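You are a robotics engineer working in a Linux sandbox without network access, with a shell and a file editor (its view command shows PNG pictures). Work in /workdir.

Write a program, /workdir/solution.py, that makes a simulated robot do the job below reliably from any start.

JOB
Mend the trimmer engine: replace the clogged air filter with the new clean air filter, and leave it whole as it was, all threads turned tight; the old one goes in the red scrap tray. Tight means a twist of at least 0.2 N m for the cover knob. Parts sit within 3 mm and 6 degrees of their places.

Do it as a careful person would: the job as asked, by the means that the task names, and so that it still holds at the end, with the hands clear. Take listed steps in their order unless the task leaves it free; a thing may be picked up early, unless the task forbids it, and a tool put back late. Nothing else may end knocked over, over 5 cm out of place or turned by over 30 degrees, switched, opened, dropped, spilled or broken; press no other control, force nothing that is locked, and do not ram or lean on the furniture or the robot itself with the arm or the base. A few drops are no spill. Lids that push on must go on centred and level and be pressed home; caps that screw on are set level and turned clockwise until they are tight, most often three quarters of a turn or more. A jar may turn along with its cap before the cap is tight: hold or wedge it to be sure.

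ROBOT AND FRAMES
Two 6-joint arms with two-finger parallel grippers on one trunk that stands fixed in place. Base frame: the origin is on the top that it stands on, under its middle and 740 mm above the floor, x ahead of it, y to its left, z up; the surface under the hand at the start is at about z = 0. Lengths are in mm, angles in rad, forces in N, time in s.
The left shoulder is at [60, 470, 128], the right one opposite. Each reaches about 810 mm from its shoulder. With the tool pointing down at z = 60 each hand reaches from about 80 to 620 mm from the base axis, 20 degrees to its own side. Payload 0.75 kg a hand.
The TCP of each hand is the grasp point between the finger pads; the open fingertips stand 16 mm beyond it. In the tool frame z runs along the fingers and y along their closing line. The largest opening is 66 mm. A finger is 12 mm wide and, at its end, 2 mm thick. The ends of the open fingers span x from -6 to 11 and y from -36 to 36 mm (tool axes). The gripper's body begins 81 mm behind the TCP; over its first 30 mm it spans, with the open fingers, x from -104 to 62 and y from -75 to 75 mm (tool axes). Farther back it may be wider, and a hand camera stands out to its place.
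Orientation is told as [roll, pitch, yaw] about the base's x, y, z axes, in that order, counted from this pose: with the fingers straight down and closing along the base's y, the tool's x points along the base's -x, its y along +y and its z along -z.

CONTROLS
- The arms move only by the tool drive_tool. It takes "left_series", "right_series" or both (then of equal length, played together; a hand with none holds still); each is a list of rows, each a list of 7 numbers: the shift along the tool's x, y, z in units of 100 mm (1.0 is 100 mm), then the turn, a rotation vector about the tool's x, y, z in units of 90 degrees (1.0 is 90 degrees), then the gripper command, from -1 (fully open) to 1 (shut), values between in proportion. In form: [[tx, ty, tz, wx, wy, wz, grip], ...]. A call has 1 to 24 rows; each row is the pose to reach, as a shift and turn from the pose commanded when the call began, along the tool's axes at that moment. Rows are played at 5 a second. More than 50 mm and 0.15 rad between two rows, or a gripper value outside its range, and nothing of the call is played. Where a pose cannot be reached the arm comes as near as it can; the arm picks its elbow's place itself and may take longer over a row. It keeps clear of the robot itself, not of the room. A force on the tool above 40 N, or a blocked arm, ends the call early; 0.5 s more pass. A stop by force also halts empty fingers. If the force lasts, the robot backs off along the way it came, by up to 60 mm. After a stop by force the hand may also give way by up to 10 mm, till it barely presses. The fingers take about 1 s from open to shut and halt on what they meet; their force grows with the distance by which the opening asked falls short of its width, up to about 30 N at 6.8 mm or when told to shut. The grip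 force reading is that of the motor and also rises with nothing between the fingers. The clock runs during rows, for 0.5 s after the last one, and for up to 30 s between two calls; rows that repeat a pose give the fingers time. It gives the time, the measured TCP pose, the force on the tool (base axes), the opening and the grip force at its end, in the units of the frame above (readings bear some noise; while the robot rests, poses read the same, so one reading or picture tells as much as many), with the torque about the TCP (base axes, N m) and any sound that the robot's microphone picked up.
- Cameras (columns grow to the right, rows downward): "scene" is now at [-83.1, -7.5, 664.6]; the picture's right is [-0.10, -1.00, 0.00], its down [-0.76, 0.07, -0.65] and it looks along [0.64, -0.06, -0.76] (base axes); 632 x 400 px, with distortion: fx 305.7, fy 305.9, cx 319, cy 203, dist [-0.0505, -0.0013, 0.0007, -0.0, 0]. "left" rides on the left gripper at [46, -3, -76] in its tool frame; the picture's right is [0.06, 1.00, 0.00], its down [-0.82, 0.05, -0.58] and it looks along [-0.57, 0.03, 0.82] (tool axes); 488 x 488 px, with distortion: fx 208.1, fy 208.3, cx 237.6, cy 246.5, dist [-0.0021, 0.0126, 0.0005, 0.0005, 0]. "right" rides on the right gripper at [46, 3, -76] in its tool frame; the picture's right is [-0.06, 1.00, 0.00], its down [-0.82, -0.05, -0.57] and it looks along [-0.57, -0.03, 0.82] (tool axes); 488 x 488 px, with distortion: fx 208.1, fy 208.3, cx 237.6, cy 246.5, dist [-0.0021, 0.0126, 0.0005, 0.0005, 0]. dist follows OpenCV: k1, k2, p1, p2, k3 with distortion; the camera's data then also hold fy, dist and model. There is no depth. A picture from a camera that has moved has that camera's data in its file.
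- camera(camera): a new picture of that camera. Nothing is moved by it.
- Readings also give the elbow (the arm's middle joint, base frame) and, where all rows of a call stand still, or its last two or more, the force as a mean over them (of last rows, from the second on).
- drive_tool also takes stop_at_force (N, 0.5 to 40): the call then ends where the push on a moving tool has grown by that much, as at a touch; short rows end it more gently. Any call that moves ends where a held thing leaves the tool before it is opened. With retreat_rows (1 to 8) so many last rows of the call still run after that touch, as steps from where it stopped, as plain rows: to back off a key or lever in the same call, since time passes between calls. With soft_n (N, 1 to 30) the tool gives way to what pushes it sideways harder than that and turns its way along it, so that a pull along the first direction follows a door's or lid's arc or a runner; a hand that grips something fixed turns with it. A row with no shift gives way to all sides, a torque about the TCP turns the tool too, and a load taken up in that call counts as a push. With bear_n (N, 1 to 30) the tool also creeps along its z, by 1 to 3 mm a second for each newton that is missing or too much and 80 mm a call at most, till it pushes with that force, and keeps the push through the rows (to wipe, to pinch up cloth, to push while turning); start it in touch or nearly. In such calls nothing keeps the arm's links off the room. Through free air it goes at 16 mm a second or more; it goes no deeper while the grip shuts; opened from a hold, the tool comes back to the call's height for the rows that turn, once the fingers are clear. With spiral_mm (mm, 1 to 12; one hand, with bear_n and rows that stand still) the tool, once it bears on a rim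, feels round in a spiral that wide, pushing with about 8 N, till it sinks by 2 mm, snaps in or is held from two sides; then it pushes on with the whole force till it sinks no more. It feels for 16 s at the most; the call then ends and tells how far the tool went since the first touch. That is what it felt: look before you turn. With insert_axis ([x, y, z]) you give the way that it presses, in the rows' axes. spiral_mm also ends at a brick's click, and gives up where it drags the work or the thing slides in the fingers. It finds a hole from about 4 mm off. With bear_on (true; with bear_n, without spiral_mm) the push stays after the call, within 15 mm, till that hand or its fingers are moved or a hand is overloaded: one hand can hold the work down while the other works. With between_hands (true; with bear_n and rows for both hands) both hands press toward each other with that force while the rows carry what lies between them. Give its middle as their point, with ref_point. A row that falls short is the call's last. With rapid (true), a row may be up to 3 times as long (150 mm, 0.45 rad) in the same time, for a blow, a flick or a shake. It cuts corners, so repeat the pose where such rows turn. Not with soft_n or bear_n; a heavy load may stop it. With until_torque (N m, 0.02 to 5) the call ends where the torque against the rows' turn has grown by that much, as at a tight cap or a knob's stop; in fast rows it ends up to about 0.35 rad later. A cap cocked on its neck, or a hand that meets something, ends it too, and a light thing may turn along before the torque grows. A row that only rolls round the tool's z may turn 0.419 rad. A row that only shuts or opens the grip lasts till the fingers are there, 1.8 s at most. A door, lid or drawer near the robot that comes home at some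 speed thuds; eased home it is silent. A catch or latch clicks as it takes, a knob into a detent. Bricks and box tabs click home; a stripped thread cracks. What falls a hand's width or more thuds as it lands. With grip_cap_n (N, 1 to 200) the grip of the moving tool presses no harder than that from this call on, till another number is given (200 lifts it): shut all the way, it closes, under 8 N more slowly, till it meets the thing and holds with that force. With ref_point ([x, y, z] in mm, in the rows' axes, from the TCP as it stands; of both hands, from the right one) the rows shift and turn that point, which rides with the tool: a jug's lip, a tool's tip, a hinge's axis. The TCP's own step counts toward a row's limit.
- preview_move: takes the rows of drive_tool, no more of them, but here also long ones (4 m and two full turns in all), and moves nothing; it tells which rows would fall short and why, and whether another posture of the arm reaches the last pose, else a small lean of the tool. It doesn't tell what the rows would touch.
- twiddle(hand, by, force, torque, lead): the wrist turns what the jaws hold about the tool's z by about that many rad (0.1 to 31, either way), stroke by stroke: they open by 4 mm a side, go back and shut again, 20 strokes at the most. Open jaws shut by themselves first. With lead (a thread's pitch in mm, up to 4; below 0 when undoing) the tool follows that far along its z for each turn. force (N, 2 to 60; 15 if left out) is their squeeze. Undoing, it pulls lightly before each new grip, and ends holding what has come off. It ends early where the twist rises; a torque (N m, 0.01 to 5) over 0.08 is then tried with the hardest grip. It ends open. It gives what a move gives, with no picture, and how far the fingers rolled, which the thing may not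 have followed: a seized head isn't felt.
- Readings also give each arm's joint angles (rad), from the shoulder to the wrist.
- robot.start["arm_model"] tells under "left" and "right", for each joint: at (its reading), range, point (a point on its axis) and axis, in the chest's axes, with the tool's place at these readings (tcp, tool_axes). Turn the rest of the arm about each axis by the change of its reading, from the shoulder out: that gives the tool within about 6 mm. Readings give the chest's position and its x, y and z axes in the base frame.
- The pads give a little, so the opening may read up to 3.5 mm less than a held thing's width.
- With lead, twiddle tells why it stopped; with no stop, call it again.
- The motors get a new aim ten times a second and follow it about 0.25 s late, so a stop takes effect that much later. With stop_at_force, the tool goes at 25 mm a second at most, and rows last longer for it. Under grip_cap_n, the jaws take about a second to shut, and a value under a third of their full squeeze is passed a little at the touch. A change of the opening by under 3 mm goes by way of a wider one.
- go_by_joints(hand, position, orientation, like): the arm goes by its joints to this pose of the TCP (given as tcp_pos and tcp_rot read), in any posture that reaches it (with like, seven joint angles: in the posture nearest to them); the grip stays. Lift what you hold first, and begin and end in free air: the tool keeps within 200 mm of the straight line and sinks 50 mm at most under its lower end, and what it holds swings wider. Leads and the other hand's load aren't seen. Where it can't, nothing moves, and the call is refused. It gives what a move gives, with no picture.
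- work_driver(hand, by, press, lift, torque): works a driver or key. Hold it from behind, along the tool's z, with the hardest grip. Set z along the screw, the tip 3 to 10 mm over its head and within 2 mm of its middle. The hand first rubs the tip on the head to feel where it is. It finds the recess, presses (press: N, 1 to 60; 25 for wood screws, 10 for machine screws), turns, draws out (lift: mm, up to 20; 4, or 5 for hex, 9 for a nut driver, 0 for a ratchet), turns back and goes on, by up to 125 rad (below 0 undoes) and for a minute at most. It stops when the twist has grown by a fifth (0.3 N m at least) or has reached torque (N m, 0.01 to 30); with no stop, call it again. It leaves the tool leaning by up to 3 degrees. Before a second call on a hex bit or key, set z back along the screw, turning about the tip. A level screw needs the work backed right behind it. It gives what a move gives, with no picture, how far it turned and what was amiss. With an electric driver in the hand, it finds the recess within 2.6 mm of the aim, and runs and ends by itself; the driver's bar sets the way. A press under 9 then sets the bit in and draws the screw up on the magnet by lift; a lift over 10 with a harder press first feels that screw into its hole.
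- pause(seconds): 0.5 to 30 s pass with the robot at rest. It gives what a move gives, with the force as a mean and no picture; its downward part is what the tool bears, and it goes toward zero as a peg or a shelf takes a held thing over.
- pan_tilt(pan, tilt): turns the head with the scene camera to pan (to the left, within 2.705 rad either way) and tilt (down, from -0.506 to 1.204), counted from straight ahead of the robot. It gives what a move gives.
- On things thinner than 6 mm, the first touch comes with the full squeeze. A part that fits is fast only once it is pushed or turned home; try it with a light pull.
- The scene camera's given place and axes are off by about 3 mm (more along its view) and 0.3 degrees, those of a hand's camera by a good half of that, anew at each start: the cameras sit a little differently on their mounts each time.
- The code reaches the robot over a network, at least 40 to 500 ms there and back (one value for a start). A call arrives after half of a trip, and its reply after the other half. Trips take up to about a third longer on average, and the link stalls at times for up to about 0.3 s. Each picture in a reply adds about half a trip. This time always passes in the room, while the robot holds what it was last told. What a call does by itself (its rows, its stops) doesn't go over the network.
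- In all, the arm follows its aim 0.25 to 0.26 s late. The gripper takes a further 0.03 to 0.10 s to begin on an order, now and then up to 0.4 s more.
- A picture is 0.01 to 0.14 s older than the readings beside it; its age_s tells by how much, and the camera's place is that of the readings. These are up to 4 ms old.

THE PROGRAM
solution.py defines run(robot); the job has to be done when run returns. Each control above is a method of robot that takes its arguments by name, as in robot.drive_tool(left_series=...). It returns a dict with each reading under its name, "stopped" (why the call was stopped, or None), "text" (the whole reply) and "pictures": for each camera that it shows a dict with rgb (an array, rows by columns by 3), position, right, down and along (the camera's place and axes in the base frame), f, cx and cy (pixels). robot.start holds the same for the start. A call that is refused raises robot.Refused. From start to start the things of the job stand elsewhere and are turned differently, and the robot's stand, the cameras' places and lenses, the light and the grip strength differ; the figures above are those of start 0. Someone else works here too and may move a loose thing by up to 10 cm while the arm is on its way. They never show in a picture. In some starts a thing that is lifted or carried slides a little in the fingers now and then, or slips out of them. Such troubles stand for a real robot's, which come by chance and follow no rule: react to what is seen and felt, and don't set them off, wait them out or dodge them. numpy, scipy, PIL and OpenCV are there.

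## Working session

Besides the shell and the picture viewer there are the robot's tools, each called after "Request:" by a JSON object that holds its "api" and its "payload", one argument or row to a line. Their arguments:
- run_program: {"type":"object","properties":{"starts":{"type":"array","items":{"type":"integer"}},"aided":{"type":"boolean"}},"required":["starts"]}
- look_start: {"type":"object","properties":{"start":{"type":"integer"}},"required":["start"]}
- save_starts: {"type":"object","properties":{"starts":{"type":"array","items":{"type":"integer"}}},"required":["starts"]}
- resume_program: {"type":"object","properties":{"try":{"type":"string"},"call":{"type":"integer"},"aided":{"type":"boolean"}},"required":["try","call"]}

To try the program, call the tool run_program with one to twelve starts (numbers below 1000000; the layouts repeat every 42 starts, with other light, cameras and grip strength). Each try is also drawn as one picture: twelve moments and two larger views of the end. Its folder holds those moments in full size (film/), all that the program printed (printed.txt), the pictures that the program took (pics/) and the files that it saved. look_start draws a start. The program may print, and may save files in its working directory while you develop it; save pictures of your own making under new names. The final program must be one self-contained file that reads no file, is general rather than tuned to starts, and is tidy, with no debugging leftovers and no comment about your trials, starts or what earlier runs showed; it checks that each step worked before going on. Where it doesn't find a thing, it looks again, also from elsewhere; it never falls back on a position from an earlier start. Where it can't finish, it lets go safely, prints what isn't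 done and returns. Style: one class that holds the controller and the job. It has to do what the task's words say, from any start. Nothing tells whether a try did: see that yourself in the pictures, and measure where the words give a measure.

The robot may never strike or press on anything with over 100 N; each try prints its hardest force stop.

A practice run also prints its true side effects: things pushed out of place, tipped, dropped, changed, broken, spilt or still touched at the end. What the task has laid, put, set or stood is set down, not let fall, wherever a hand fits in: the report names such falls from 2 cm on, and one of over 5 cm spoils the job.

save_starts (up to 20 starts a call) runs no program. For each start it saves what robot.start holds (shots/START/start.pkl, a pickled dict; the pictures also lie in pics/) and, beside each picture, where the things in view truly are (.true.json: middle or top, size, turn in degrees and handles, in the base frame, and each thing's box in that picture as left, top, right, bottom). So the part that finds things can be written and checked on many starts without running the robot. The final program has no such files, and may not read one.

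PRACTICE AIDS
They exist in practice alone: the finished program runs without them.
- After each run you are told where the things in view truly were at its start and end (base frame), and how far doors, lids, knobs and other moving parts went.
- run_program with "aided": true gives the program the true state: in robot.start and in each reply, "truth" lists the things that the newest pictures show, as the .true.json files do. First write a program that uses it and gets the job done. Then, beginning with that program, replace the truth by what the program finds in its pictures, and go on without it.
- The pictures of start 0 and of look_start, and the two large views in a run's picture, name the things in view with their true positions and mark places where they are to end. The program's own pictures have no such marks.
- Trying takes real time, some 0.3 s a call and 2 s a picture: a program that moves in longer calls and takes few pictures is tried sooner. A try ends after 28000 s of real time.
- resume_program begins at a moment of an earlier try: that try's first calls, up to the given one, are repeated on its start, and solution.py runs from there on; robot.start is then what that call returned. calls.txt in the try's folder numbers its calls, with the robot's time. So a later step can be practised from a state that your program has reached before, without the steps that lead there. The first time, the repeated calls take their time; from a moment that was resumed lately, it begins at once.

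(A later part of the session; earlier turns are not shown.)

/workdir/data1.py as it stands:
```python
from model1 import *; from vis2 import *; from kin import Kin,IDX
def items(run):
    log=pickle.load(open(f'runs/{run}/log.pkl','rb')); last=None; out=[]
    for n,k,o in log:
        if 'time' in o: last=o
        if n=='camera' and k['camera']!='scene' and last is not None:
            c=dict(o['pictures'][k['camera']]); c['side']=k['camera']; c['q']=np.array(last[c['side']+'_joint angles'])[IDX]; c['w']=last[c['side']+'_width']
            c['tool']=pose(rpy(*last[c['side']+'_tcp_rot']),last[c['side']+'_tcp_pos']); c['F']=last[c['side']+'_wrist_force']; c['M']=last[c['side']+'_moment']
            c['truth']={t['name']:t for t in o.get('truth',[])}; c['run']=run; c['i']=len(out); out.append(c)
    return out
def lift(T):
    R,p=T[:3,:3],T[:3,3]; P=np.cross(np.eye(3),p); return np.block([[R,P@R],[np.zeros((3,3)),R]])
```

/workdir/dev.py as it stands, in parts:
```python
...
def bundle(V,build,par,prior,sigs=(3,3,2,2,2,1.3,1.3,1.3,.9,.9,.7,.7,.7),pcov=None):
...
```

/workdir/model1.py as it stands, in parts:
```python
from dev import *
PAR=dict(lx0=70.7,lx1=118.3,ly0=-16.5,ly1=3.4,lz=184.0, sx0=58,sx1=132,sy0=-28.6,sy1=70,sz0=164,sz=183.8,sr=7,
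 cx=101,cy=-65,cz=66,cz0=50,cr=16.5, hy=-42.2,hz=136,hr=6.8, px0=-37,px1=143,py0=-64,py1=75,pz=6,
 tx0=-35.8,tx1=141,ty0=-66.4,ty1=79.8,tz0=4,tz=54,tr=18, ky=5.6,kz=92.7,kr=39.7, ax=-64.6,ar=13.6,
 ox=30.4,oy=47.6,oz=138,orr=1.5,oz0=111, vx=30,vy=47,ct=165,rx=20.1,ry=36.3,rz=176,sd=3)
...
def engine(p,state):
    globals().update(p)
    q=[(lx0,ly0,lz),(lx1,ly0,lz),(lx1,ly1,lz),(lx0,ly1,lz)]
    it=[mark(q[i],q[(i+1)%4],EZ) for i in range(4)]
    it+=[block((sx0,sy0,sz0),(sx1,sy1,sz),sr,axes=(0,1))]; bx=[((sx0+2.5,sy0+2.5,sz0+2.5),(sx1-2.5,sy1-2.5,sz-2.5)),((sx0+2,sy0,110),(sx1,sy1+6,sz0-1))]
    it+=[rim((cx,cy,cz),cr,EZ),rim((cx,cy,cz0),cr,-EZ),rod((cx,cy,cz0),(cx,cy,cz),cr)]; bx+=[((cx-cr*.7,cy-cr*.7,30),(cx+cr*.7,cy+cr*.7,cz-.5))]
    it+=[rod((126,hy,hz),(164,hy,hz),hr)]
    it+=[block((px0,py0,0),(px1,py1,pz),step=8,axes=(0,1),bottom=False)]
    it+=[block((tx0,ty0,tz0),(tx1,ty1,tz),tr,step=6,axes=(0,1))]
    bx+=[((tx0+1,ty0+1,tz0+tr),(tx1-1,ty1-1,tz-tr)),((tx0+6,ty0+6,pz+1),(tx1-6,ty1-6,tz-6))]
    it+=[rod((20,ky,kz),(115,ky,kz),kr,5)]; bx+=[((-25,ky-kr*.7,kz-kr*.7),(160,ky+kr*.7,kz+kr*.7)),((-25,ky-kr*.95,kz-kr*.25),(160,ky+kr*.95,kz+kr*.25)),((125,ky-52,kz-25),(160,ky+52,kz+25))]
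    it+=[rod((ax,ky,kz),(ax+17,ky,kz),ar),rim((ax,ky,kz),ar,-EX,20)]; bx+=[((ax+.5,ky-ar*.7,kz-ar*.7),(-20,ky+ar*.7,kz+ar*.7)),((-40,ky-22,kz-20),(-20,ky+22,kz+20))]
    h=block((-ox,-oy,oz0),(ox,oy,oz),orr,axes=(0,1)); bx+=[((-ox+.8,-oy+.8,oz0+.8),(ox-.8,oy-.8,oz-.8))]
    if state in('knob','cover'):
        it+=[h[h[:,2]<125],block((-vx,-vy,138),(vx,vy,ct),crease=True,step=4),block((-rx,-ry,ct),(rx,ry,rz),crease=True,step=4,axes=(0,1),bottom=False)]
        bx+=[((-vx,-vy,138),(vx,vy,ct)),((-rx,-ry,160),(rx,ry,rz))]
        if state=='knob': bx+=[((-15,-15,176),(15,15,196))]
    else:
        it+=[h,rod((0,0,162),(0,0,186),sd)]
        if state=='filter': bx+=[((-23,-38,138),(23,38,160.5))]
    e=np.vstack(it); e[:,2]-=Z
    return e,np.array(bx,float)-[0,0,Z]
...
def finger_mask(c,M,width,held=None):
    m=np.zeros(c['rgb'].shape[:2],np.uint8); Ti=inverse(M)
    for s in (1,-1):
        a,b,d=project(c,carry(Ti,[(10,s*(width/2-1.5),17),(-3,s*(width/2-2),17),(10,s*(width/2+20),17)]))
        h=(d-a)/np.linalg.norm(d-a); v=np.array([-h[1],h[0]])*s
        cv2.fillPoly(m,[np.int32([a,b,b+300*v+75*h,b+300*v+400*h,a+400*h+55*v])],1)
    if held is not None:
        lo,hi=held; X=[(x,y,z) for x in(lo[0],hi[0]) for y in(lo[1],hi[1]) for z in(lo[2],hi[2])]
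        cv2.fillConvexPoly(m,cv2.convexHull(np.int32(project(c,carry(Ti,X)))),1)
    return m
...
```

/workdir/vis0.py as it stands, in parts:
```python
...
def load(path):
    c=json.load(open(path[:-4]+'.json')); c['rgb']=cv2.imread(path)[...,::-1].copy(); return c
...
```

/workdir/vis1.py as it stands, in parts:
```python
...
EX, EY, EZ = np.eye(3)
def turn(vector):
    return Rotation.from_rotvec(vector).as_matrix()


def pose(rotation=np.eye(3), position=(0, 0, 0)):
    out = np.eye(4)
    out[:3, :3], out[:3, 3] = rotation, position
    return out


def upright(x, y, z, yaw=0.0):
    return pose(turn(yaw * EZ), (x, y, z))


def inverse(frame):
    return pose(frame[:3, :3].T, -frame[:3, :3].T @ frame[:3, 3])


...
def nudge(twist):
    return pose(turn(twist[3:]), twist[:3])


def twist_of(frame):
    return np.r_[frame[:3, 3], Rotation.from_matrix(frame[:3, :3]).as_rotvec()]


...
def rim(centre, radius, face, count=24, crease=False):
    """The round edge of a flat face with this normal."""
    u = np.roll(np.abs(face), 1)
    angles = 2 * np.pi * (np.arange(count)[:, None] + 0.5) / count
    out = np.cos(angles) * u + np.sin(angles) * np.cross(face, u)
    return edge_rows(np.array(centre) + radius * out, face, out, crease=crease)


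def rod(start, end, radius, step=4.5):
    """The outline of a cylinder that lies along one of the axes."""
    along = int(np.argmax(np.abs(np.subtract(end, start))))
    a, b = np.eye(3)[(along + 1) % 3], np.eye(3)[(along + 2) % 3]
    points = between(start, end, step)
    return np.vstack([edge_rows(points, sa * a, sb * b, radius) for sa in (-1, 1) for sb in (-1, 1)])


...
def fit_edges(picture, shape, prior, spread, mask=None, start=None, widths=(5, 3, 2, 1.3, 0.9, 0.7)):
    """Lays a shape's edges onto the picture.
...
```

View /workdir/v/a.png

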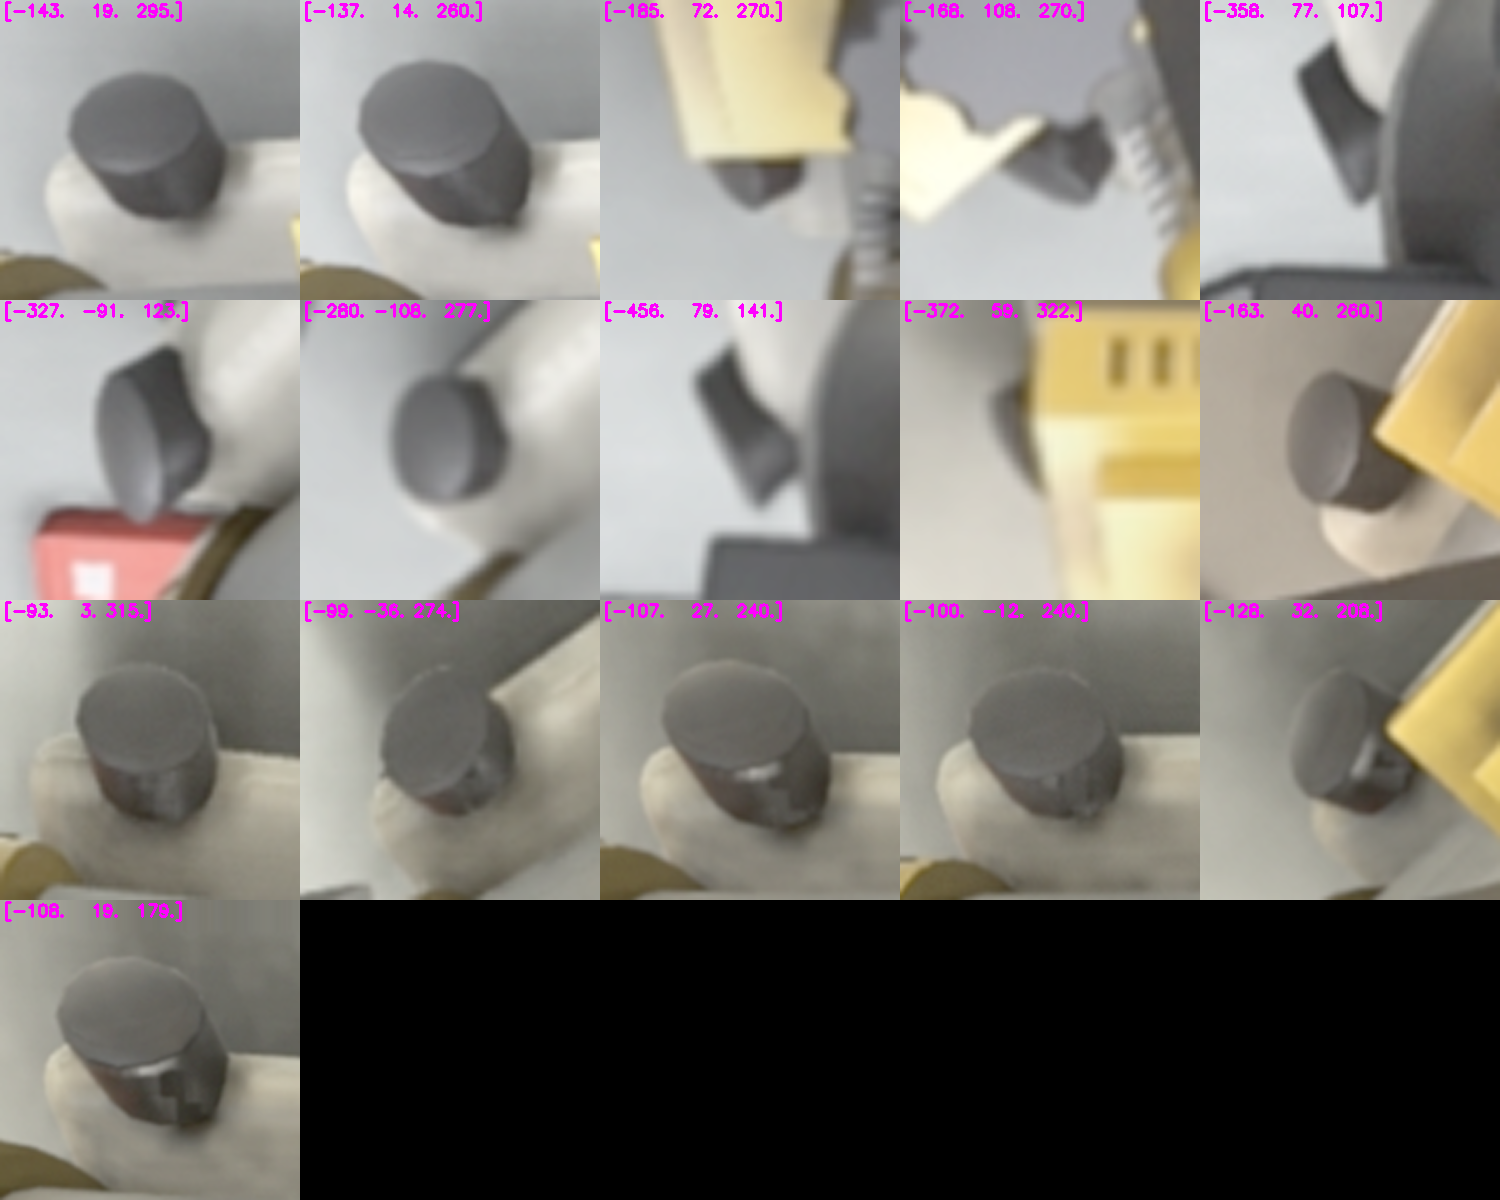

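```bash
cd /workdir; cat >> vis1.py <<'EOF'


def placed(edges, frame):
    out = edges.copy()
    out[:, :9] = (edges[:, :9].reshape(-1, 3) @ frame[:3, :3].T).reshape(-1, 9)
    out[:, :3] += frame[:3, 3]
    return out
EOF
python3 - <<'EOF'
import pickle
p=pickle.load(open('/workdir/par2.pkl','rb')); s=open('/workdir/model1.py').read()
p.update(cy=-67,cz=62,cz0=17,ca=30,px1=143,px0=-36,pz=8)
a=s.index('PAR=dict'); b=s.index('Z=150')
s=s[:a]+'PAR=dict('+', '.join(f'{k}={v:.1f}' for k,v in p.items())+')\n'+s[b:]
s=s.replace("it+=[rim((cx,cy,cz),cr,EZ),rim((cx,cy,cz0),cr,-EZ),rod((cx,cy,cz0),(cx,cy,cz),cr)]; bx+=[((cx-cr*.7,cy-cr*.7,30),(cx+cr*.7,cy+cr*.7,cz-.5))]",
"it+=[placed(np.vstack([rim((0,0,0),cr,EZ),rim((0,0,-cz0),cr,-EZ),rod((0,0,-cz0),(0,0,0),cr)]),pose(turn(EX*np.radians(ca)),(cx,cy,cz)))]; bx+=[((cx-10,cy-5,40),(cx+10,cy+12,cz-4))]")
s=s.replace("step=8,axes=(0,1),bottom=False)]","step=8,axes=(0,1))]")
s=s.replace("m=np.zeros(c['rgb'].shape[:2],np.uint8); Ti","m=np.zeros(c['rgb'].shape[:2],np.uint8); m[462:]=1; Ti")
open('/workdir/model1.py','w').write(s)
EOF
cat > an3.py <<'EOF'
from data1 import *
V=pickle.load(open('V4.pkl','rb'))
for c in V: c['mask'][462:]=1
par=bundle(V,engine,PAR,dict(oz=.01,rz=.01,ca=10),sigs=(2,2,2,2,1.3,1.3,1.3,1.3,.9,.9,.7,.7))
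pickle.dump(par,open('par2.pkl','wb')); pickle.dump(V,open('V5.pkl','wb'))
s=open('model1.py').read(); a=s.index('PAR=dict'); b=s.index('Z=150')
open('model1.py','w').write(s[:a]+'PAR=dict('+', '.join(f'{k}={v:.1f}' for k,v in par.items())+')\n'+s[b:])
EOF
python3 an3.py; python3 an2.py >/dev/null
cat > an5.py <<'EOF'
from data1 import *; import an1
np.set_printoptions(precision=1,suppress=True,linewidth=220)
V=pickle.load(open('V3.pkl','rb')); sh=engine(PAR,'knob')
for s in (10,20,28,39):
    d=pickle.load(open(f'shots/{s}/start.pkl','rb')); k=Kin(d['arm_model']['left'],np.array([0,0,128.]))
    print(s)
    for c in V:
        if c['s0']!=s: continue
        T,sup,n,info,pull=fit_edges(c,sh,c['T'],np.diag([20,20,20,.2,.2,.2])**2,c['mask'],widths=(1.3,.9,.7,.7))
        c['T']=T; c['info']=info
        tool=c['E']@inverse(T)@inverse(c['mount']); qt,J=an1.ik(k,tool,c['q']); qm,J=an1.ik(k,c['tool'],c['q'])
        tau=J.T@np.r_[np.array(c['F'])/1000,c['M']]; c['dq']=qt-qm; c['tau']=tau; c['qm']=qm
        if s in(10,39): print(c['i'],'q',(c['q']*100).round().astype(int),'dq',(c['dq']*1000).round().astype(int),'dp',tool[:3,3]-c['tool'][:3,3],'dr',np.degrees(Rotation.from_matrix(tool[:3,:3]@c['tool'][:3,:3].T).as_rotvec()),'tau',(tau*10).round().astype(int))
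pickle.dump(V,open('V3b.pkl','wb'))
EOF
python3 an5.py
```

```text
lx0=70.7(0.1) lx1=118.3(0.2) ly0=-16.0(0.0) ly1=3.8(0.0) lz=184.1(0.1) sx0=58.2(0.1) sx1=128.9(0.2) sy0=-28.3(0.1) sy1=68.6(0.1) sz0=164.0(0.2) sz=183.6(0.2) sr=8.2(0.4) cx=102.4(0.2) cy=-70.1(0.1) cz=58.7(0.2) cz0=12.7(0.1) cr=17.4(0.0) hy=-42.1(0.1) hz=135.0(0.3) hr=6.9(0.0) px0=-37.4(0.1) px1=141.5(0.8) py0=-62.9(0.2) py1=74.5(0.2) pz=9.8(0.5) tx0=-35.0(0.1) tx1=142.8(0.3) ty0=-66.8(0.1) ty1=78.9(0.2) tz0=8.2(0.4) tz=55.9(0.4) tr=16.2(0.6) ky=5.8(0.0) kz=91.5(0.1) kr=40.0(0.1) ax=-64.5(0.1) ar=14.8(0.0) ox=30.9(0.1) oy=48.2(0.1) oz=138.0(0.0) orr=3.1(0.3) oz0=111.6(0.1) vx=30.0(0.0) vy=46.9(0.1) ct=164.7(0.0) rx=20.0(0.0) ry=36.1(0.1) rz=176.0(0.0) sd=3.1(0.1) ca=46.4(0.3)
support 0.82 [0.54 0.58 0.63 0.63 0.65 0.72 0.75 0.75]
10
0 q [107   7 134   0 174 100] dq [ -19   20  -33   -5   62 -136] dp [4.9 8.  2.5] dr [ 2.5  1.4 -6.6] tau [-1  4 22 -1 16  1]
1 q [107   7 142   0 166 100] dq [ -19   17  -26   -6   60 -135] dp [4.6 8.8 1.8] dr [ 2.6  1.4 -6.6] tau [  0  -8 -14  -1  -3   0]
2 q [107   8 134   0 173 100] dq [ -20   19  -31   -4   63 -137] dp [4.7 8.7 2.4] dr [ 2.6  1.4 -6.7] tau [-1  7 25 -1 13  0]
3 q [102   8 134   0 173  96] dq [ -19   21  -32   -5   61 -139] dp [4.7 7.9 1.8] dr [ 2.4  1.5 -6.8] tau [ 0  3 18  0  9  0]
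4 q [106   8 134   0 173 100] dq [ -20   20  -33   -5   65 -137] dp [4.7 8.5 2.6] dr [ 2.6  1.4 -6.6] tau [ 0  0  9 -1  6  0]
5 q [112   8 133   0 173 104] dq [ -21   22  -35   -4   65 -139] dp [5.5 8.  2.4] dr [ 2.7  1.4 -6.7] tau [-1  3 22 -1 13  0]
6 q [107   8 133   0 173 100] dq [ -19   20  -32   -5   63 -141] dp [4.9 8.3 2.4] dr [ 2.6  1.4 -6.9] tau [-1 -3 -3 -1 -1  0]
7 q [107   8 142   0 166 100] dq [ -20   18  -27   -4   60 -136] dp [4.7 8.6 1.7] dr [ 2.5  1.5 -6.6] tau [  4  -3 -22   2 -13   0]
8 q [107   2 150   0 164 100] dq [ -21   16  -22   -5   55 -141] dp [5.  8.6 1.2] dr [ 2.4  1.5 -6.8] tau [ -2   3 -23  -1 -16   0]
9 q [107   6 144   0 164 100] dq [ -21   20  -32   -3   62 -137] dp [5.1 8.  2.2] dr [ 2.5  1.5 -6.6] tau [ 4  4 21  2 11  0]
10 q [106   6 144   0 164 100] dq [ -19   19  -30   -6   61 -136] dp [4.8 8.1 2. ] dr [ 2.6  1.3 -6.7] tau [ 1  4 21  0 11  0]
11 q [107   6 144   0 164 100] dq [ -20   18  -28   -4   61 -136] dp [4.8 8.4 2. ] dr [ 2.5  1.4 -6.6] tau [ 1  8 27  0 13  0]
12 q [108   7 144   0 164 101] dq [ -19   18  -30   -6   62 -136] dp [4.7 8.4 2.3] dr [ 2.6  1.3 -6.7] tau [-1  5 24 -1 13  0]
13 q [107   7 144   0 164 100] dq [ -20   19  -29   -5   62 -136] dp [4.9 8.4 2. ] dr [ 2.6  1.4 -6.6] tau [ 1  3 16  0 10  0]
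14 q [109  13 136  -5 174 102] dq [ -17   21  -35  -10   68 -136] dp [4.8 8.3 3.4] dr [ 2.9  1.9 -6.5] tau [ 0  5 24  1 13  0]
15 q [107   9 142  -1 166 100] dq [ -19   16  -27   -4   59 -136] dp [4.4 8.5 2.1] dr [ 2.5  1.5 -6.7] tau [  1  -1 -26   0 -17   1]
16 q [104   3 150   4 155  97] dq [ -20   15  -24   -2   56 -136] dp [4.3 8.3 1.1] dr [ 2.3  0.9 -6.7] tau [  0   1 -27   0 -18   0]
17 q [107   6 144   0 164  99] dq [ -20   17  -28   -6   61 -137] dp [4.8 8.8 2.2] dr [ 2.6  1.3 -6.7] tau [-1  7 25  0 12  0]
18 q [103  10 140   8 170  96] dq [ -22   22  -32   -3   64 -140] dp [5.4 8.2 2. ] dr [ 1.8  1.7 -7. ] tau [-1  7 21 -2 10  0]
19 q [107   9 142   0 165 100] dq [ -19   19  -31   -9   63 -134] dp [5.3 8.5 2.4] dr [ 2.6  1.3 -6.5] tau [ -1  -1 -28   0 -18   0]
20 q [111   6 146  -9 160 103] dq [ -18   15  -27  -10   58 -135] dp [5.4 8.7 2.4] dr [ 3.3  1.  -6.3] tau [  2   2 -21   1 -15   0]
21 q [107   7 144  -1 164 100] dq [ -20   18  -30   -1   62 -137] dp [4.4 8.2 2.4] dr [ 2.5  1.6 -6.7] tau [ 0  1 21  0 13  0]
22 q [107   7 144   0 164  20] dq [ -22   19  -26   -2   56 -140] dp [5.5 8.3 0.9] dr [ 2.4  1.5 -6.7] tau [ 1  0 15  1 10  0]
23 q [107   7 143  -1 165 -59] dq [ -20   17  -25   -4   56 -139] dp [5.  8.3 1. ] dr [ 2.5  1.4 -6.8] tau [-2  1 19  0 12  0]
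24 q [ 107    7  143   -1  164 -140] dq [ -23   16  -26   -2   55 -143] dp [5.5 8.3 2. ] dr [ 2.2  1.4 -6.9] tau [ 1 -1  4  1  5  0]
25 q [107   7 143   0 164 -61] dq [ -21   18  -26   -2   57 -134] dp [5.  8.3 1.2] dr [ 2.5  1.5 -6.4] tau [-2  1 16  0  9  0]
26 q [107   7 143   0 164  99] dq [ -18   19  -30   -7   61 -133] dp [4.7 8.2 2. ] dr [ 2.7  1.3 -6.5] tau [1 0 5 1 3 0]
27 q [107   7 143   0 164 179] dq [ -18   22  -33   -6   63 -137] dp [5.  7.7 1.8] dr [ 2.7  1.4 -6.8] tau [  0  -8 -15   1  -4   0]
28 q [107   7 143   0 164 259] dq [ -19   22  -34   -5   64 -137] dp [4.9 7.5 1.7] dr [ 2.7  1.5 -6.7] tau [ -2  -6 -12   0  -3   0]
29 q [107   7 144   0 164 100] dq [ -18   19  -30   -6   62 -136] dp [4.5 8.2 2. ] dr [ 2.7  1.3 -6.7] tau [-2  2 10 -1  5  0]
30 q [ 89 -15 164   0 166 -75] dq [ -27   22  -29   -2   59 -146] dp [4.3 8.4 2.3] dr [ 2.1  2.  -6.8] tau [  0  -1 -25  -1 -19   0]
31 q [ 68 -34 201   0 148 -97] dq [ -24   27  -32  -10   57 -144] dp [3.3 7.6 2.8] dr [ 2.1  2.2 -6.9] tau [  2   0 -21   1 -11   0]
32 q [  58  -34  228    0  118 -106] dq [ -23   31  -26   -5   46 -141] dp [ 2.4  6.1 -0. ] dr [ 1.7  2.3 -6.9] tau [  0  -8 -11   0   2   1]
33 q [ 68 -20 230   0 103 -96] dq [ -19   29  -33   -9   60 -132] dp [2.4 6.2 1. ] dr [ 2.2  2.4 -6.7] tau [-2 -7 -6 -2  3  0]
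34 q [120 -46 247   0 115  18] dq [ -45    9  -10   -1   50 -159] dp [5.3 9.7 1.5] dr [ 2.5  1.3 -6.5] tau [  2  -4 -21   1 -14   0]
35 q [136 -46 194   0 166  54] dq [ -48   14  -23    2   63 -163] dp [7.9 9.  4.1] dr [ 2.9  1.2 -6.6] tau [-1  5 19  0  9  0]
36 q [  53    2  147    1  164 -167] dq [  -6   38  -58  -11   70 -129] dp [3.  3.5 3.3] dr [ 1.8  2.2 -7. ] tau [-1  5 24 -1 13  0]
37 q [  50    9  185    0  120 -171] dq [ -12   34  -42   -5   61 -134] dp [ 2.7  4.7 -0.6] dr [ 1.6  2.6 -7.1] tau [ -1 -10  -8   0   2   0]
38 q [  29  -39  234    0  120 -136] dq [ -11   37  -30   -7   46 -127] dp [0.8 3.8 0.3] dr [ 1.   2.9 -6.8] tau [  2  -2 -19   2 -14   0]
39 q [  39  -43  172   37  170 -118] dq [ -13   38  -42   -5   62 -131] dp [2.2 4.3 1.8] dr [ 1.4 -0.1 -7.4] tau [ 3  2 15 -3 11  0]
40 q [  47  -43  210   29  135 -122] dq [ -17   35  -34   -8   58 -135] dp [1.8 4.8 0.6] dr [ 1.5  0.4 -7.4] tau [ 0 -5 -5  2  2  0]
41 q [ 95 -12 160  -1 166 -70] dq [ -24   24  -33   -6   61 -142] dp [5.3 8.  2.5] dr [ 2.5  1.7 -6.7] tau [ 2  5 22  2 10 -1]
20
28
39
0 q [117  19 119   0 177 141] dq [  20   36  -49 -105   47  -37] dp [12.2  2.2  0.6] dr [ 4.1 -4.6 -1.9] tau [-4 11 33 -2 18  0]
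1 q [117  20 127   0 169 141] dq [  21   35  -46 -105   49  -36] dp [11.8  2.9  0.4] dr [ 4.4 -4.5 -2.5] tau [  2  -9 -29   1 -16   0]
2 q [117  20 118   0 177 141] dq [  20   38  -53 -105   54  -38] dp [11.9  2.7  1.2] dr [ 4.4 -4.5 -2. ] tau [-5  6 32 -2 21  0]
3 q [113  20 118   0 177 137] dq [  23   40  -54 -107   54  -35] dp [11.2  2.5  0.8] dr [ 4.6 -4.4 -1.9] tau [ -2  -9 -25  -1 -13   0]
4 q [117  20 118   0 177 141] dq [  19   36  -51 -104   49  -39] dp [12.2  2.5  1.2] dr [ 4.1 -4.5 -2. ] tau [ 0  7 23  0 14  0]
5 q [121  22 116  -1 178 145] dq [  20   34  -47 -105   47  -36] dp [11.7  2.4  0.7] dr [ 4.  -4.7 -1.9] tau [ 0 12 33  0 19  0]
6 q [117  22 117   0 178 142] dq [  19   35  -47 -105   47  -38] dp [12.   2.7  0.5] dr [ 4.2 -4.5 -2. ] tau [  2  -6 -25   1 -16   0]
7 q [117  21 126   0 169 142] dq [  20   34  -43 -104   46  -37] dp [12.   2.7  0.2] dr [ 4.2 -4.6 -2.5] tau [  4   4 -35   2 -28   0]
8 q [118  14 136   0 166 142] dq [  23   27  -32 -106   40  -33] dp [11.5  3.6  0.2] dr [ 4.2 -4.8 -2.6] tau [  2  -1 -31   1 -21   0]
9 q [117  18 129   0 168 142] dq [  20   34  -45 -104   46  -39] dp [12.5  2.6  0.5] dr [ 4.2 -4.6 -2.5] tau [-1  8 32  0 18  0]
10 q [116  18 129   0 168 140] dq [  21   35  -46 -105   49  -38] dp [12.   2.9  0.6] dr [ 4.4 -4.6 -2.6] tau [ 0  3 13  0  8  0]
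11 q [116  18 129   0 168 141] dq [  21   36  -46 -105   49  -37] dp [11.8  2.6  0.2] dr [ 4.4 -4.5 -2.5] tau [ 3  7 25  1 14  0]
12 q [118  19 128   0 168 142] dq [  19   35  -46 -104   49  -39] dp [12.4  2.8  0.5] dr [ 4.3 -4.6 -2.5] tau [-4  9 33 -2 19  0]
13 q [117  19 128   0 168 142] dq [  18   35  -45 -104   47  -39] dp [12.8  2.9  0.3] dr [ 4.3 -4.6 -2.5] tau [ 2  4 22  1 13  0]
14 q [119  25 120  -4 179 142] dq [  20   35  -48 -107   49  -38] dp [12.1  2.5  1.8] dr [ 4.2 -4.6 -2.2] tau [-4  9 32  0 19 -1]
15 q [117  21 126  -1 170 141] dq [  20   30  -39 -102   42  -38] dp [11.6  3.1  0.3] dr [ 4.1 -4.5 -2.6] tau [ -5  -6 -39  -3 -26   0]
16 q [116  14 136   3 157 140] dq [  20   34  -43 -101   45  -37] dp [11.9  2.5 -1. ] dr [ 4.3 -4.5 -2.8] tau [  1  -1 -34   0 -24   0]
17 q [117  18 129   0 167 141] dq [  21   35  -45 -107   49  -35] dp [12.4  3.   0.2] dr [ 4.5 -4.7 -2.4] tau [-5 12 33 -2 18  0]
18 q [113  21 125   8 173 138] dq [  22   37  -50 -104   53  -33] dp [10.9  3.1 -0.8] dr [ 4.5 -4.3 -2.5] tau [-1 10 34 -2 20  0]
19 q [117  21 127   0 168 141] dq [  21   32  -40 -108   44  -35] dp [12.2  3.3  0.1] dr [ 4.3 -4.8 -2.5] tau [  4  -5 -36   3 -24   0]
20 q [121  18 131  -9 164 145] dq [  20   29  -39 -106   43  -37] dp [12.5  2.7  2.8] dr [ 4.1 -4.9 -2.4] tau [  4  -2 -34   1 -24   0]
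21 q [117  18 129  -1 168 141] dq [  20   35  -47 -101   50  -38] dp [11.5  2.6  0.7] dr [ 4.3 -4.4 -2.5] tau [-2  9 33 -1 18  0]
22 q [117  19 128  -1 168  62] dq [  21   28  -35 -107   39  -36] dp [11.7  3.5  0.3] dr [ 4.1 -4.8 -2.5] tau [ 2  3 17  1 12  0]
23 q [117  19 128  -1 168 -18] dq [  23   26  -31 -108   36  -34] dp [11.3  3.5  0.1] dr [ 4.  -4.9 -2.5] tau [ 0  2 15  0 12  0]
24 q [117  19 128  -1 168 -98] dq [  21   24  -31 -107   35  -35] dp [12.   3.7  1. ] dr [ 3.8 -4.9 -2.4] tau [-1  0  5 -1  6  0]
25 q [117  19 128  -1 168 -20] dq [  23   27  -33 -108   38  -26] dp [11.5  3.3  0.2] dr [ 4.1 -4.9 -2. ] tau [ 2 -3  2  1  5  0]
26 q [117  19 128  -1 168 141] dq [  19   37  -49 -104   51  -36] dp [12.5  2.5  0.5] dr [ 4.4 -4.5 -2.4] tau [ 0 10 28  0 14  0]
27 q [117  19 128  -1 168 220] dq [  21   33  -43 -106   45  -33] dp [12.   2.7  0.7] dr [ 4.2 -4.7 -2.3] tau [-1  4 22  0 15  0]
28 q [117  19 128  -1 168 300] dq [  19   32  -43 -103   44  -35] dp [12.2  2.8  0.9] dr [ 4.1 -4.6 -2.3] tau [ 2 10 27  1 15  0]
29 q [117  19 128  -1 168 142] dq [  20   36  -46 -105   48  -42] dp [12.4  2.6  0.4] dr [ 4.3 -4.6 -2.7] tau [-1 -6 -4  0  1  0]
30 q [114 -10 158   0 167 -19] dq [  16   25  -24 -107   32  -40] dp [15.1  5.5  0.2] dr [ 4.3 -4.7 -2.6] tau [  0   0 -29   0 -17   0]
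31 q [107 -38 204   0 148 -26] dq [  14   25  -18 -110   28  -41] dp [16.4  8.3  0.3] dr [ 4.8 -4.5 -3.7] tau [ -1   0 -22  -1 -11   0]
32 q [104 -41 235   0 120 -28] dq [  13   28  -14 -109   20  -37] dp [15.6  8.3 -1. ] dr [ 4.7 -4.  -5.1] tau [  0  -1 -24   1 -13   1]
33 q [107 -26 235   0 103 -26] dq [  14   28  -22 -110   33  -39] dp [14.2  6.8 -0.2] dr [ 4.6 -3.7 -6.1] tau [-1 -7 -9 -1  1  0]
34 q [159 -19 224  -1 110  90] dq [  10    9   -8 -103   34  -40] dp [16.1  3.3  0.8] dr [ 2.  -5.3 -5.5] tau [ 1  3 24 -1 10 -1]
35 q [161 -16 166   0 163 111] dq [   4   12  -14 -100   35  -51] dp [18.7  2.2  1.6] dr [ 1.8 -5.7 -2.6] tau [ 3  5 25  2 16  0]
36 q [  71  -17  169    2  162 -118] dq [  35   31  -34 -115   33  -20] dp [10.8  6.7  1.3] dr [ 6.1 -3.  -2.7] tau [ 2  3 28  1 19  0]
37 q [  68   -9  206    0  115 -123] dq [  25   31  -26 -107   27  -32] dp [10.   7.2 -1.4] dr [ 5.6 -2.1 -5.6] tau [  0  -9 -10   1   1   1]
38 q [ 91 -65 251  -1 129 -42] dq [  10   33  -16 -109   20  -42] dp [15.8 11.4  0.7] dr [ 5.4 -3.3 -4.7] tau [  1  -6 -25   0 -15   0]
39 q [ 96 -58 183  13 152 -34] dq [  2  29 -20 -94  26 -51] dp [16.6  7.9 -3.3] dr [ 5.  -4.1 -1.3] tau [ 1  6 26 -2 15  0]
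40 q [ 99 -57 220  11 121 -36] dq [  11   27  -14 -102   23  -49] dp [13.9  8.4 -4.1] dr [ 5.2 -4.5 -3.7] tau [  0  -8 -13   2   0   0]
41 q [115  -5 152   0 168 -18] dq [  17   28  -32 -107   38  -40] dp [14.8  4.8  0.9] dr [ 4.3 -4.7 -2.5] tau [-3  9 25 -1 11  0]
```

```bash
cd /workdir; cat > an6.py <<'EOF'
from data1 import *; from scipy.optimize import least_squares
np.set_printoptions(precision=1,suppress=True,linewidth=220)
V=pickle.load(open('V3b.pkl','rb'))
def feats(k,c):
    p,R,A,P=k.fk(c['qm'],True); com=p-R[:,2]*130
    arm=np.array([np.cross(com-P[j],-EZ)@A[j] for j in range(6)])/400
    return p,R,A,P,arm
for model in ('off','off+sag','off+sag+base','off+sag+base+tool','off+sag+base+tool+tau','off+sag+tool+gain'):
  print(model)
  for s in (10,20,28,39):
    d=pickle.load(open(f'shots/{s}/start.pkl','rb')); k=Kin(d['arm_model']['left'],np.array([0,0,128.])); W=[c for c in V if c['s0']==s and c['n']>60]
    F=[feats(k,c) for c in W]
    sd=np.r_[[.06]*6,np.array([0,1,1,0,1,0])*(.02 if 'sag' in model else 0),[.4,.4,.01],np.array([4,4,4,.01,.01,.01])*('base' in model),np.array([2,2,2,.005,.005,.005])*('tool' in model),np.ones(6)*.003*('tau' in model),np.ones(6)*.005*('gain' in model)]
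    def res(x,raw=False):
        y=x*sd; out=[]
        for c,(p0,R0_,A,P,arm) in zip(W,F):
            p,R=k.fk(c['qm']+y[:6]+y[6:12]*arm+y[27:33]*c['tau']+y[33:39]*(c['qm']-W[0]['qm']))
            tool=nudge(y[15:21])@pose(R,p)@nudge(y[21:27]); E=c['E']@upright(y[12],y[13],0,y[14])
            T=inverse(tool@c['mount'])@E; tw=twist_of(inverse(T)@c['T'])
            C=np.linalg.inv(c['info']+np.eye(6)*1e-3)*4+np.diag([.15]*3+[.001]*3)**2
            out.append(np.linalg.solve(np.linalg.cholesky(C),tw) if not raw else twist_of(inverse(tool)@E@inverse(c['T'])@inverse(c['mount'])))
        return np.array(out) if raw else np.r_[np.ravel(out),x]
    r=least_squares(res,np.zeros(39),loss='soft_l1',max_nfev=8); y=r.x*sd; e=res(r.x,True)
    print(' ',s,'cost %.0f'%r.cost,'off',y[:6]*1e3,'sag',y[[7,8,10]]*1e3,'rms near',np.sqrt((e[:30]**2).mean(0))*[1,1,1,1e3,1e3,1e3],'far',np.sqrt((e[30:]**2).mean(0))*[1,1,1,1e3,1e3,1e3])
    if 'tool' in model: print('       base',y[15:21]*[1,1,1,1e3,1e3,1e3],'tool',y[21:27]*[1,1,1,1e3,1e3,1e3],y[27:]*1e3)
EOF
time python3 an6.py
```

```text
off
  10 cost 788 off [ 10.2  -7.3   2.7 -25.2  41.7 -74. ] sag [ 0. -0. -0.] rms near [ 7.7  3.4  0.5 10.5 23.6 34.6] far [ 2.9  8.4  1.7 20.5 15.1 31. ]
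  20 cost 239 off [ 25.8   4.3  -3.7  -7.3 -31.3  -4.9] sag [-0.  0.  0.] rms near [1.2 0.6 0.5 5.1 7.  4.5] far [ 3.   4.1  1.6 14.4  6.8  6.2]
  28 cost 113 off [-0.7 -6.   5.7  5.7 -8.8 27.8] sag [-0.  0. -0.] rms near [0.3 0.3 0.6 2.6 2.5 1.5] far [1.3 1.  1.2 2.5 3.5 2.2]
  39 cost 776 off [  7.5  14.8  -0.3 -84.9   2.  -35.5] sag [0. 0. 0.] rms near [ 1.   0.9  5.9 21.6 16.5  7.7] far [ 1.3  3.3  3.5 15.3 22.9 14.3]
off+sag
  10 cost 1040 off [ 11.1 -16.3  10.6 -18.7  37.5 -54.7] sag [-1.5  0.8 -0. ] rms near [10.   4.3  1.5 11.5 22.2 52.6] far [ 4.  10.5  2.  21.7 12.8 50.1]
  20 cost 362 off [ 21.5  10.4  -9.8  -2.  -24.6  -7. ] sag [ 0.5 -1.   0. ] rms near [ 2.   0.9  0.9  8.2 14.2  3. ] far [ 3.   4.7  1.6 20.2 10.7  3.6]
  28 cost 109 off [-1.1 -0.9  5.9  6.1 -8.2 27.1] sag [-5.5 -1.2 -0.9] rms near [0.3 0.3 0.5 2.5 2.3 1.5] far [1.3 0.9 1.4 3.3 3.  2.2]
  39 cost 708 off [ 10.6   3.    0.6 -93.3  11.1 -38.3] sag [-2.  -0.   0.1] rms near [ 1.9  4.2  0.5 23.1 10.5  4.4] far [ 2.6  3.   1.2 11.2 22.   7.7]
off+sag+base
  10 cost 1176 off [ 12.2 -15.4  13.2 -17.3  35.3 -45.2] sag [-1.3  1.1  0. ] rms near [10.5  4.5  0.8 10.6 20.6 60.6] far [ 4.2 10.8  2.2 20.3 11.9 58.6]
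  20 cost 368 off [ 21.1  10.   -9.5  -2.2 -24.1  -6.9] sag [ 0.5 -0.9  0. ] rms near [ 2.1  1.   0.9  8.7 14.4  3.1] far [ 3.2  4.7  1.6 20.7 10.7  3.7]
  28 cost 98 off [  3.7  -0.    4.8   5.2 -10.   29.1] sag [-5.6 -1.  -0.6] rms near [0.3 0.3 0.6 2.8 2.2 1.4] far [1.1 0.8 1.2 3.2 2.6 2.5]
  39 cost 1060 off [  1.6   6.2  -0.2 -75.8   4.5 -33.5] sag [-0.8 -0.1  0.1] rms near [ 1.8  1.8  1.9 28.5 23.8 13.9] far [ 1.4  3.1  1.3 21.1 30.1 23.3]
off+sag+base+tool
  10 cost 1184 off [ 12.1 -15.2  13.5 -17.   35.1 -44.4] sag [-1.3  1.1  0. ] rms near [10.4  4.5  0.7 10.4 20.3 61.3] far [ 4.3 10.8  2.2 20.  11.6 59.4]
       base [ 0.   0.3  0.3  0.2 -0.3 -0.3] tool [-0.1  0.  -0.1 -0.1 -0.1  0.3] [0. 0. 0. 0. 0. 0. 0. 0. 0. 0. 0. 0.]
  20 cost 364 off [ 21.1   9.9  -9.5  -2.2 -24.   -6.9] sag [ 0.5 -0.9  0. ] rms near [ 2.1  1.   0.9  8.7 14.4  3.1] far [ 3.2  4.7  1.6 20.6 10.7  3.7]
       base [-0.1 -0.3 -0.1  0.2 -0.1 -0.5] tool [ 0.  -0.1  0.   0.   0.   0. ] [0. 0. 0. 0. 0. 0. 0. 0. 0. 0. 0. 0.]
  28 cost 90 off [ 0.5 -2.4  4.7  5.3 -9.8 23.7] sag [-3.6 -0.4 -0.3] rms near [0.3 0.3 0.5 3.  2.2 1.4] far [1.1 0.7 1.2 2.4 2.5 2.4]
       base [ 0.3  0.7  0.1  0.4  0.9 -0.6] tool [ 0.3  0.4  0.  -0.5  1.  -0.2] [0. 0. 0. 0. 0. 0. 0. 0. 0. 0. 0. 0.]
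  39 cost 955 off [  4.1  11.9  -0.9 -79.2   3.5 -34.8] sag [-0.2 -0.1  0.1] rms near [ 1.4  0.7  4.  23.7 20.6  9.6] far [ 1.6  3.2  2.1 18.4 25.7 18.1]
       base [ 0.4 -0.3  0.2  1.4 -0.4 -1.4] tool [-0.  -0.2 -0.1 -0.1 -0.1  0.2] [0. 0. 0. 0. 0. 0. 0. 0. 0. 0. 0. 0.]
off+sag+base+tool+tau
  10 cost 1194 off [ 11.9 -15.1  13.5 -16.8  35.  -43.9] sag [-1.2  1.1  0. ] rms near [10.4  4.5  0.7 10.4 20.1 61.9] far [ 4.3 10.8  2.3 19.9 11.5 60.1]
       base [ 0.   0.3  0.3  0.2 -0.3 -0.3] tool [-0.1  0.  -0.1 -0.1 -0.1  0.3] [-0.  0. -0. -0. -0. -0.  0.  0.  0.  0.  0.  0.]
  20 cost 355 off [ 21.    9.8  -9.7  -2.1 -23.7  -6.9] sag [ 0.5 -0.9  0. ] rms near [ 2.1  1.   0.8  8.6 14.4  3.1] far [ 3.2  4.6  1.5 20.7 10.8  3.6]
       base [-0.1 -0.3 -0.1  0.3 -0.1 -0.5] tool [ 0.  -0.1  0.   0.  -0.   0. ] [ 0.  -0.  -0.2  0.  -0.1  0.   0.   0.   0.   0.   0.   0. ]
  28 cost 87 off [ 0.4 -2.2  4.   5.4 -9.1 23.8] sag [-3.  -0.5 -0.3] rms near [0.3 0.3 0.5 2.9 2.1 1.4] far [1.1 0.7 1.1 2.3 2.5 2.3]
       base [ 0.3  0.8  0.1  0.3  0.8 -0.6] tool [ 0.3  0.4  0.  -0.5  1.  -0.2] [-0.  -0.1 -0.2 -0.1 -0.  -0.   0.   0.   0.   0.   0.   0. ]
  39 cost 971 off [  4.2  11.8  -1.  -79.1   3.4 -34.9] sag [-0.2 -0.1  0.1] rms near [ 1.4  0.7  3.9 24.1 20.8  9.5] far [ 1.5  3.3  2.  18.7 25.7 18. ]
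       base [ 0.4 -0.3  0.2  1.4 -0.4 -1.4] tool [-0.  -0.2 -0.1 -0.1 -0.1  0.2] [ 0.  -0.  -0.3 -0.  -0.1 -0.   0.   0.   0.   0.   0.   0. ]
off+sag+tool+gain
  10 cost 1022 off [ 12.9 -12.6   9.8 -19.2  35.7 -57.4] sag [-1.1  0.7 -0. ] rms near [ 9.8  4.3  0.6 10.8 22.  47.6] far [ 4.1 10.   2.2 21.  12.6 44.4]
       base [ 0. -0. -0. -0.  0.  0.] tool [-0.1 -0.  -0.1 -0.1 -0.1  0.4] [-0.  -0.  -0.   0.   0.   0.  -0.1  0.   0.1  0.  -0.1  0.5]
  20 cost 357 off [ 21.4  10.3  -9.9  -2.1 -24.5  -7. ] sag [ 0.5 -1.   0. ] rms near [ 2.   0.9  0.9  8.1 14.1  3. ] far [ 2.9  4.6  1.6 20.2 10.7  3.6]
       base [ 0. -0. -0. -0. -0. -0.] tool [ 0.  -0.1  0.   0.   0.   0. ] [-0.   0.   0.   0.  -0.  -0.   0.  -0.   0.1 -0.  -0.   0. ]
  28 cost 87 off [-1.8 -3.   4.6  5.7 -8.9 20.9] sag [-2.8 -0.5 -0.3] rms near [0.3 0.3 0.5 3.  2.3 1.9] far [1.1 1.  1.2 2.3 2.6 3.5]
       base [ 0. -0.  0. -0. -0. -0.] tool [ 0.3  0.3  0.  -0.5  1.  -0.1] [ 0.  -0.   0.  -0.   0.  -0.   0.6 -0.1  0.7  0.1 -0.2 -1.2]
  39 cost 933 off [  2.7   8.9  -0.7 -77.8   3.4 -33.7] sag [-0.6 -0.1  0.1] rms near [ 1.7  1.8  3.2 27.7 22.8 13.7] far [ 1.4  3.5  1.9 20.2 29.2 22.1]
       base [-0. -0.  0.  0.  0.  0.] tool [-0.  -0.1 -0.  -0.1 -0.1  0.2] [ 0.   0.  -0.   0.  -0.  -0.  -0.  -0.1  0.3 -0.  -0.1  0.3]
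real	0m47.696s
user	0m49.634s
sys	0m0.115s
```

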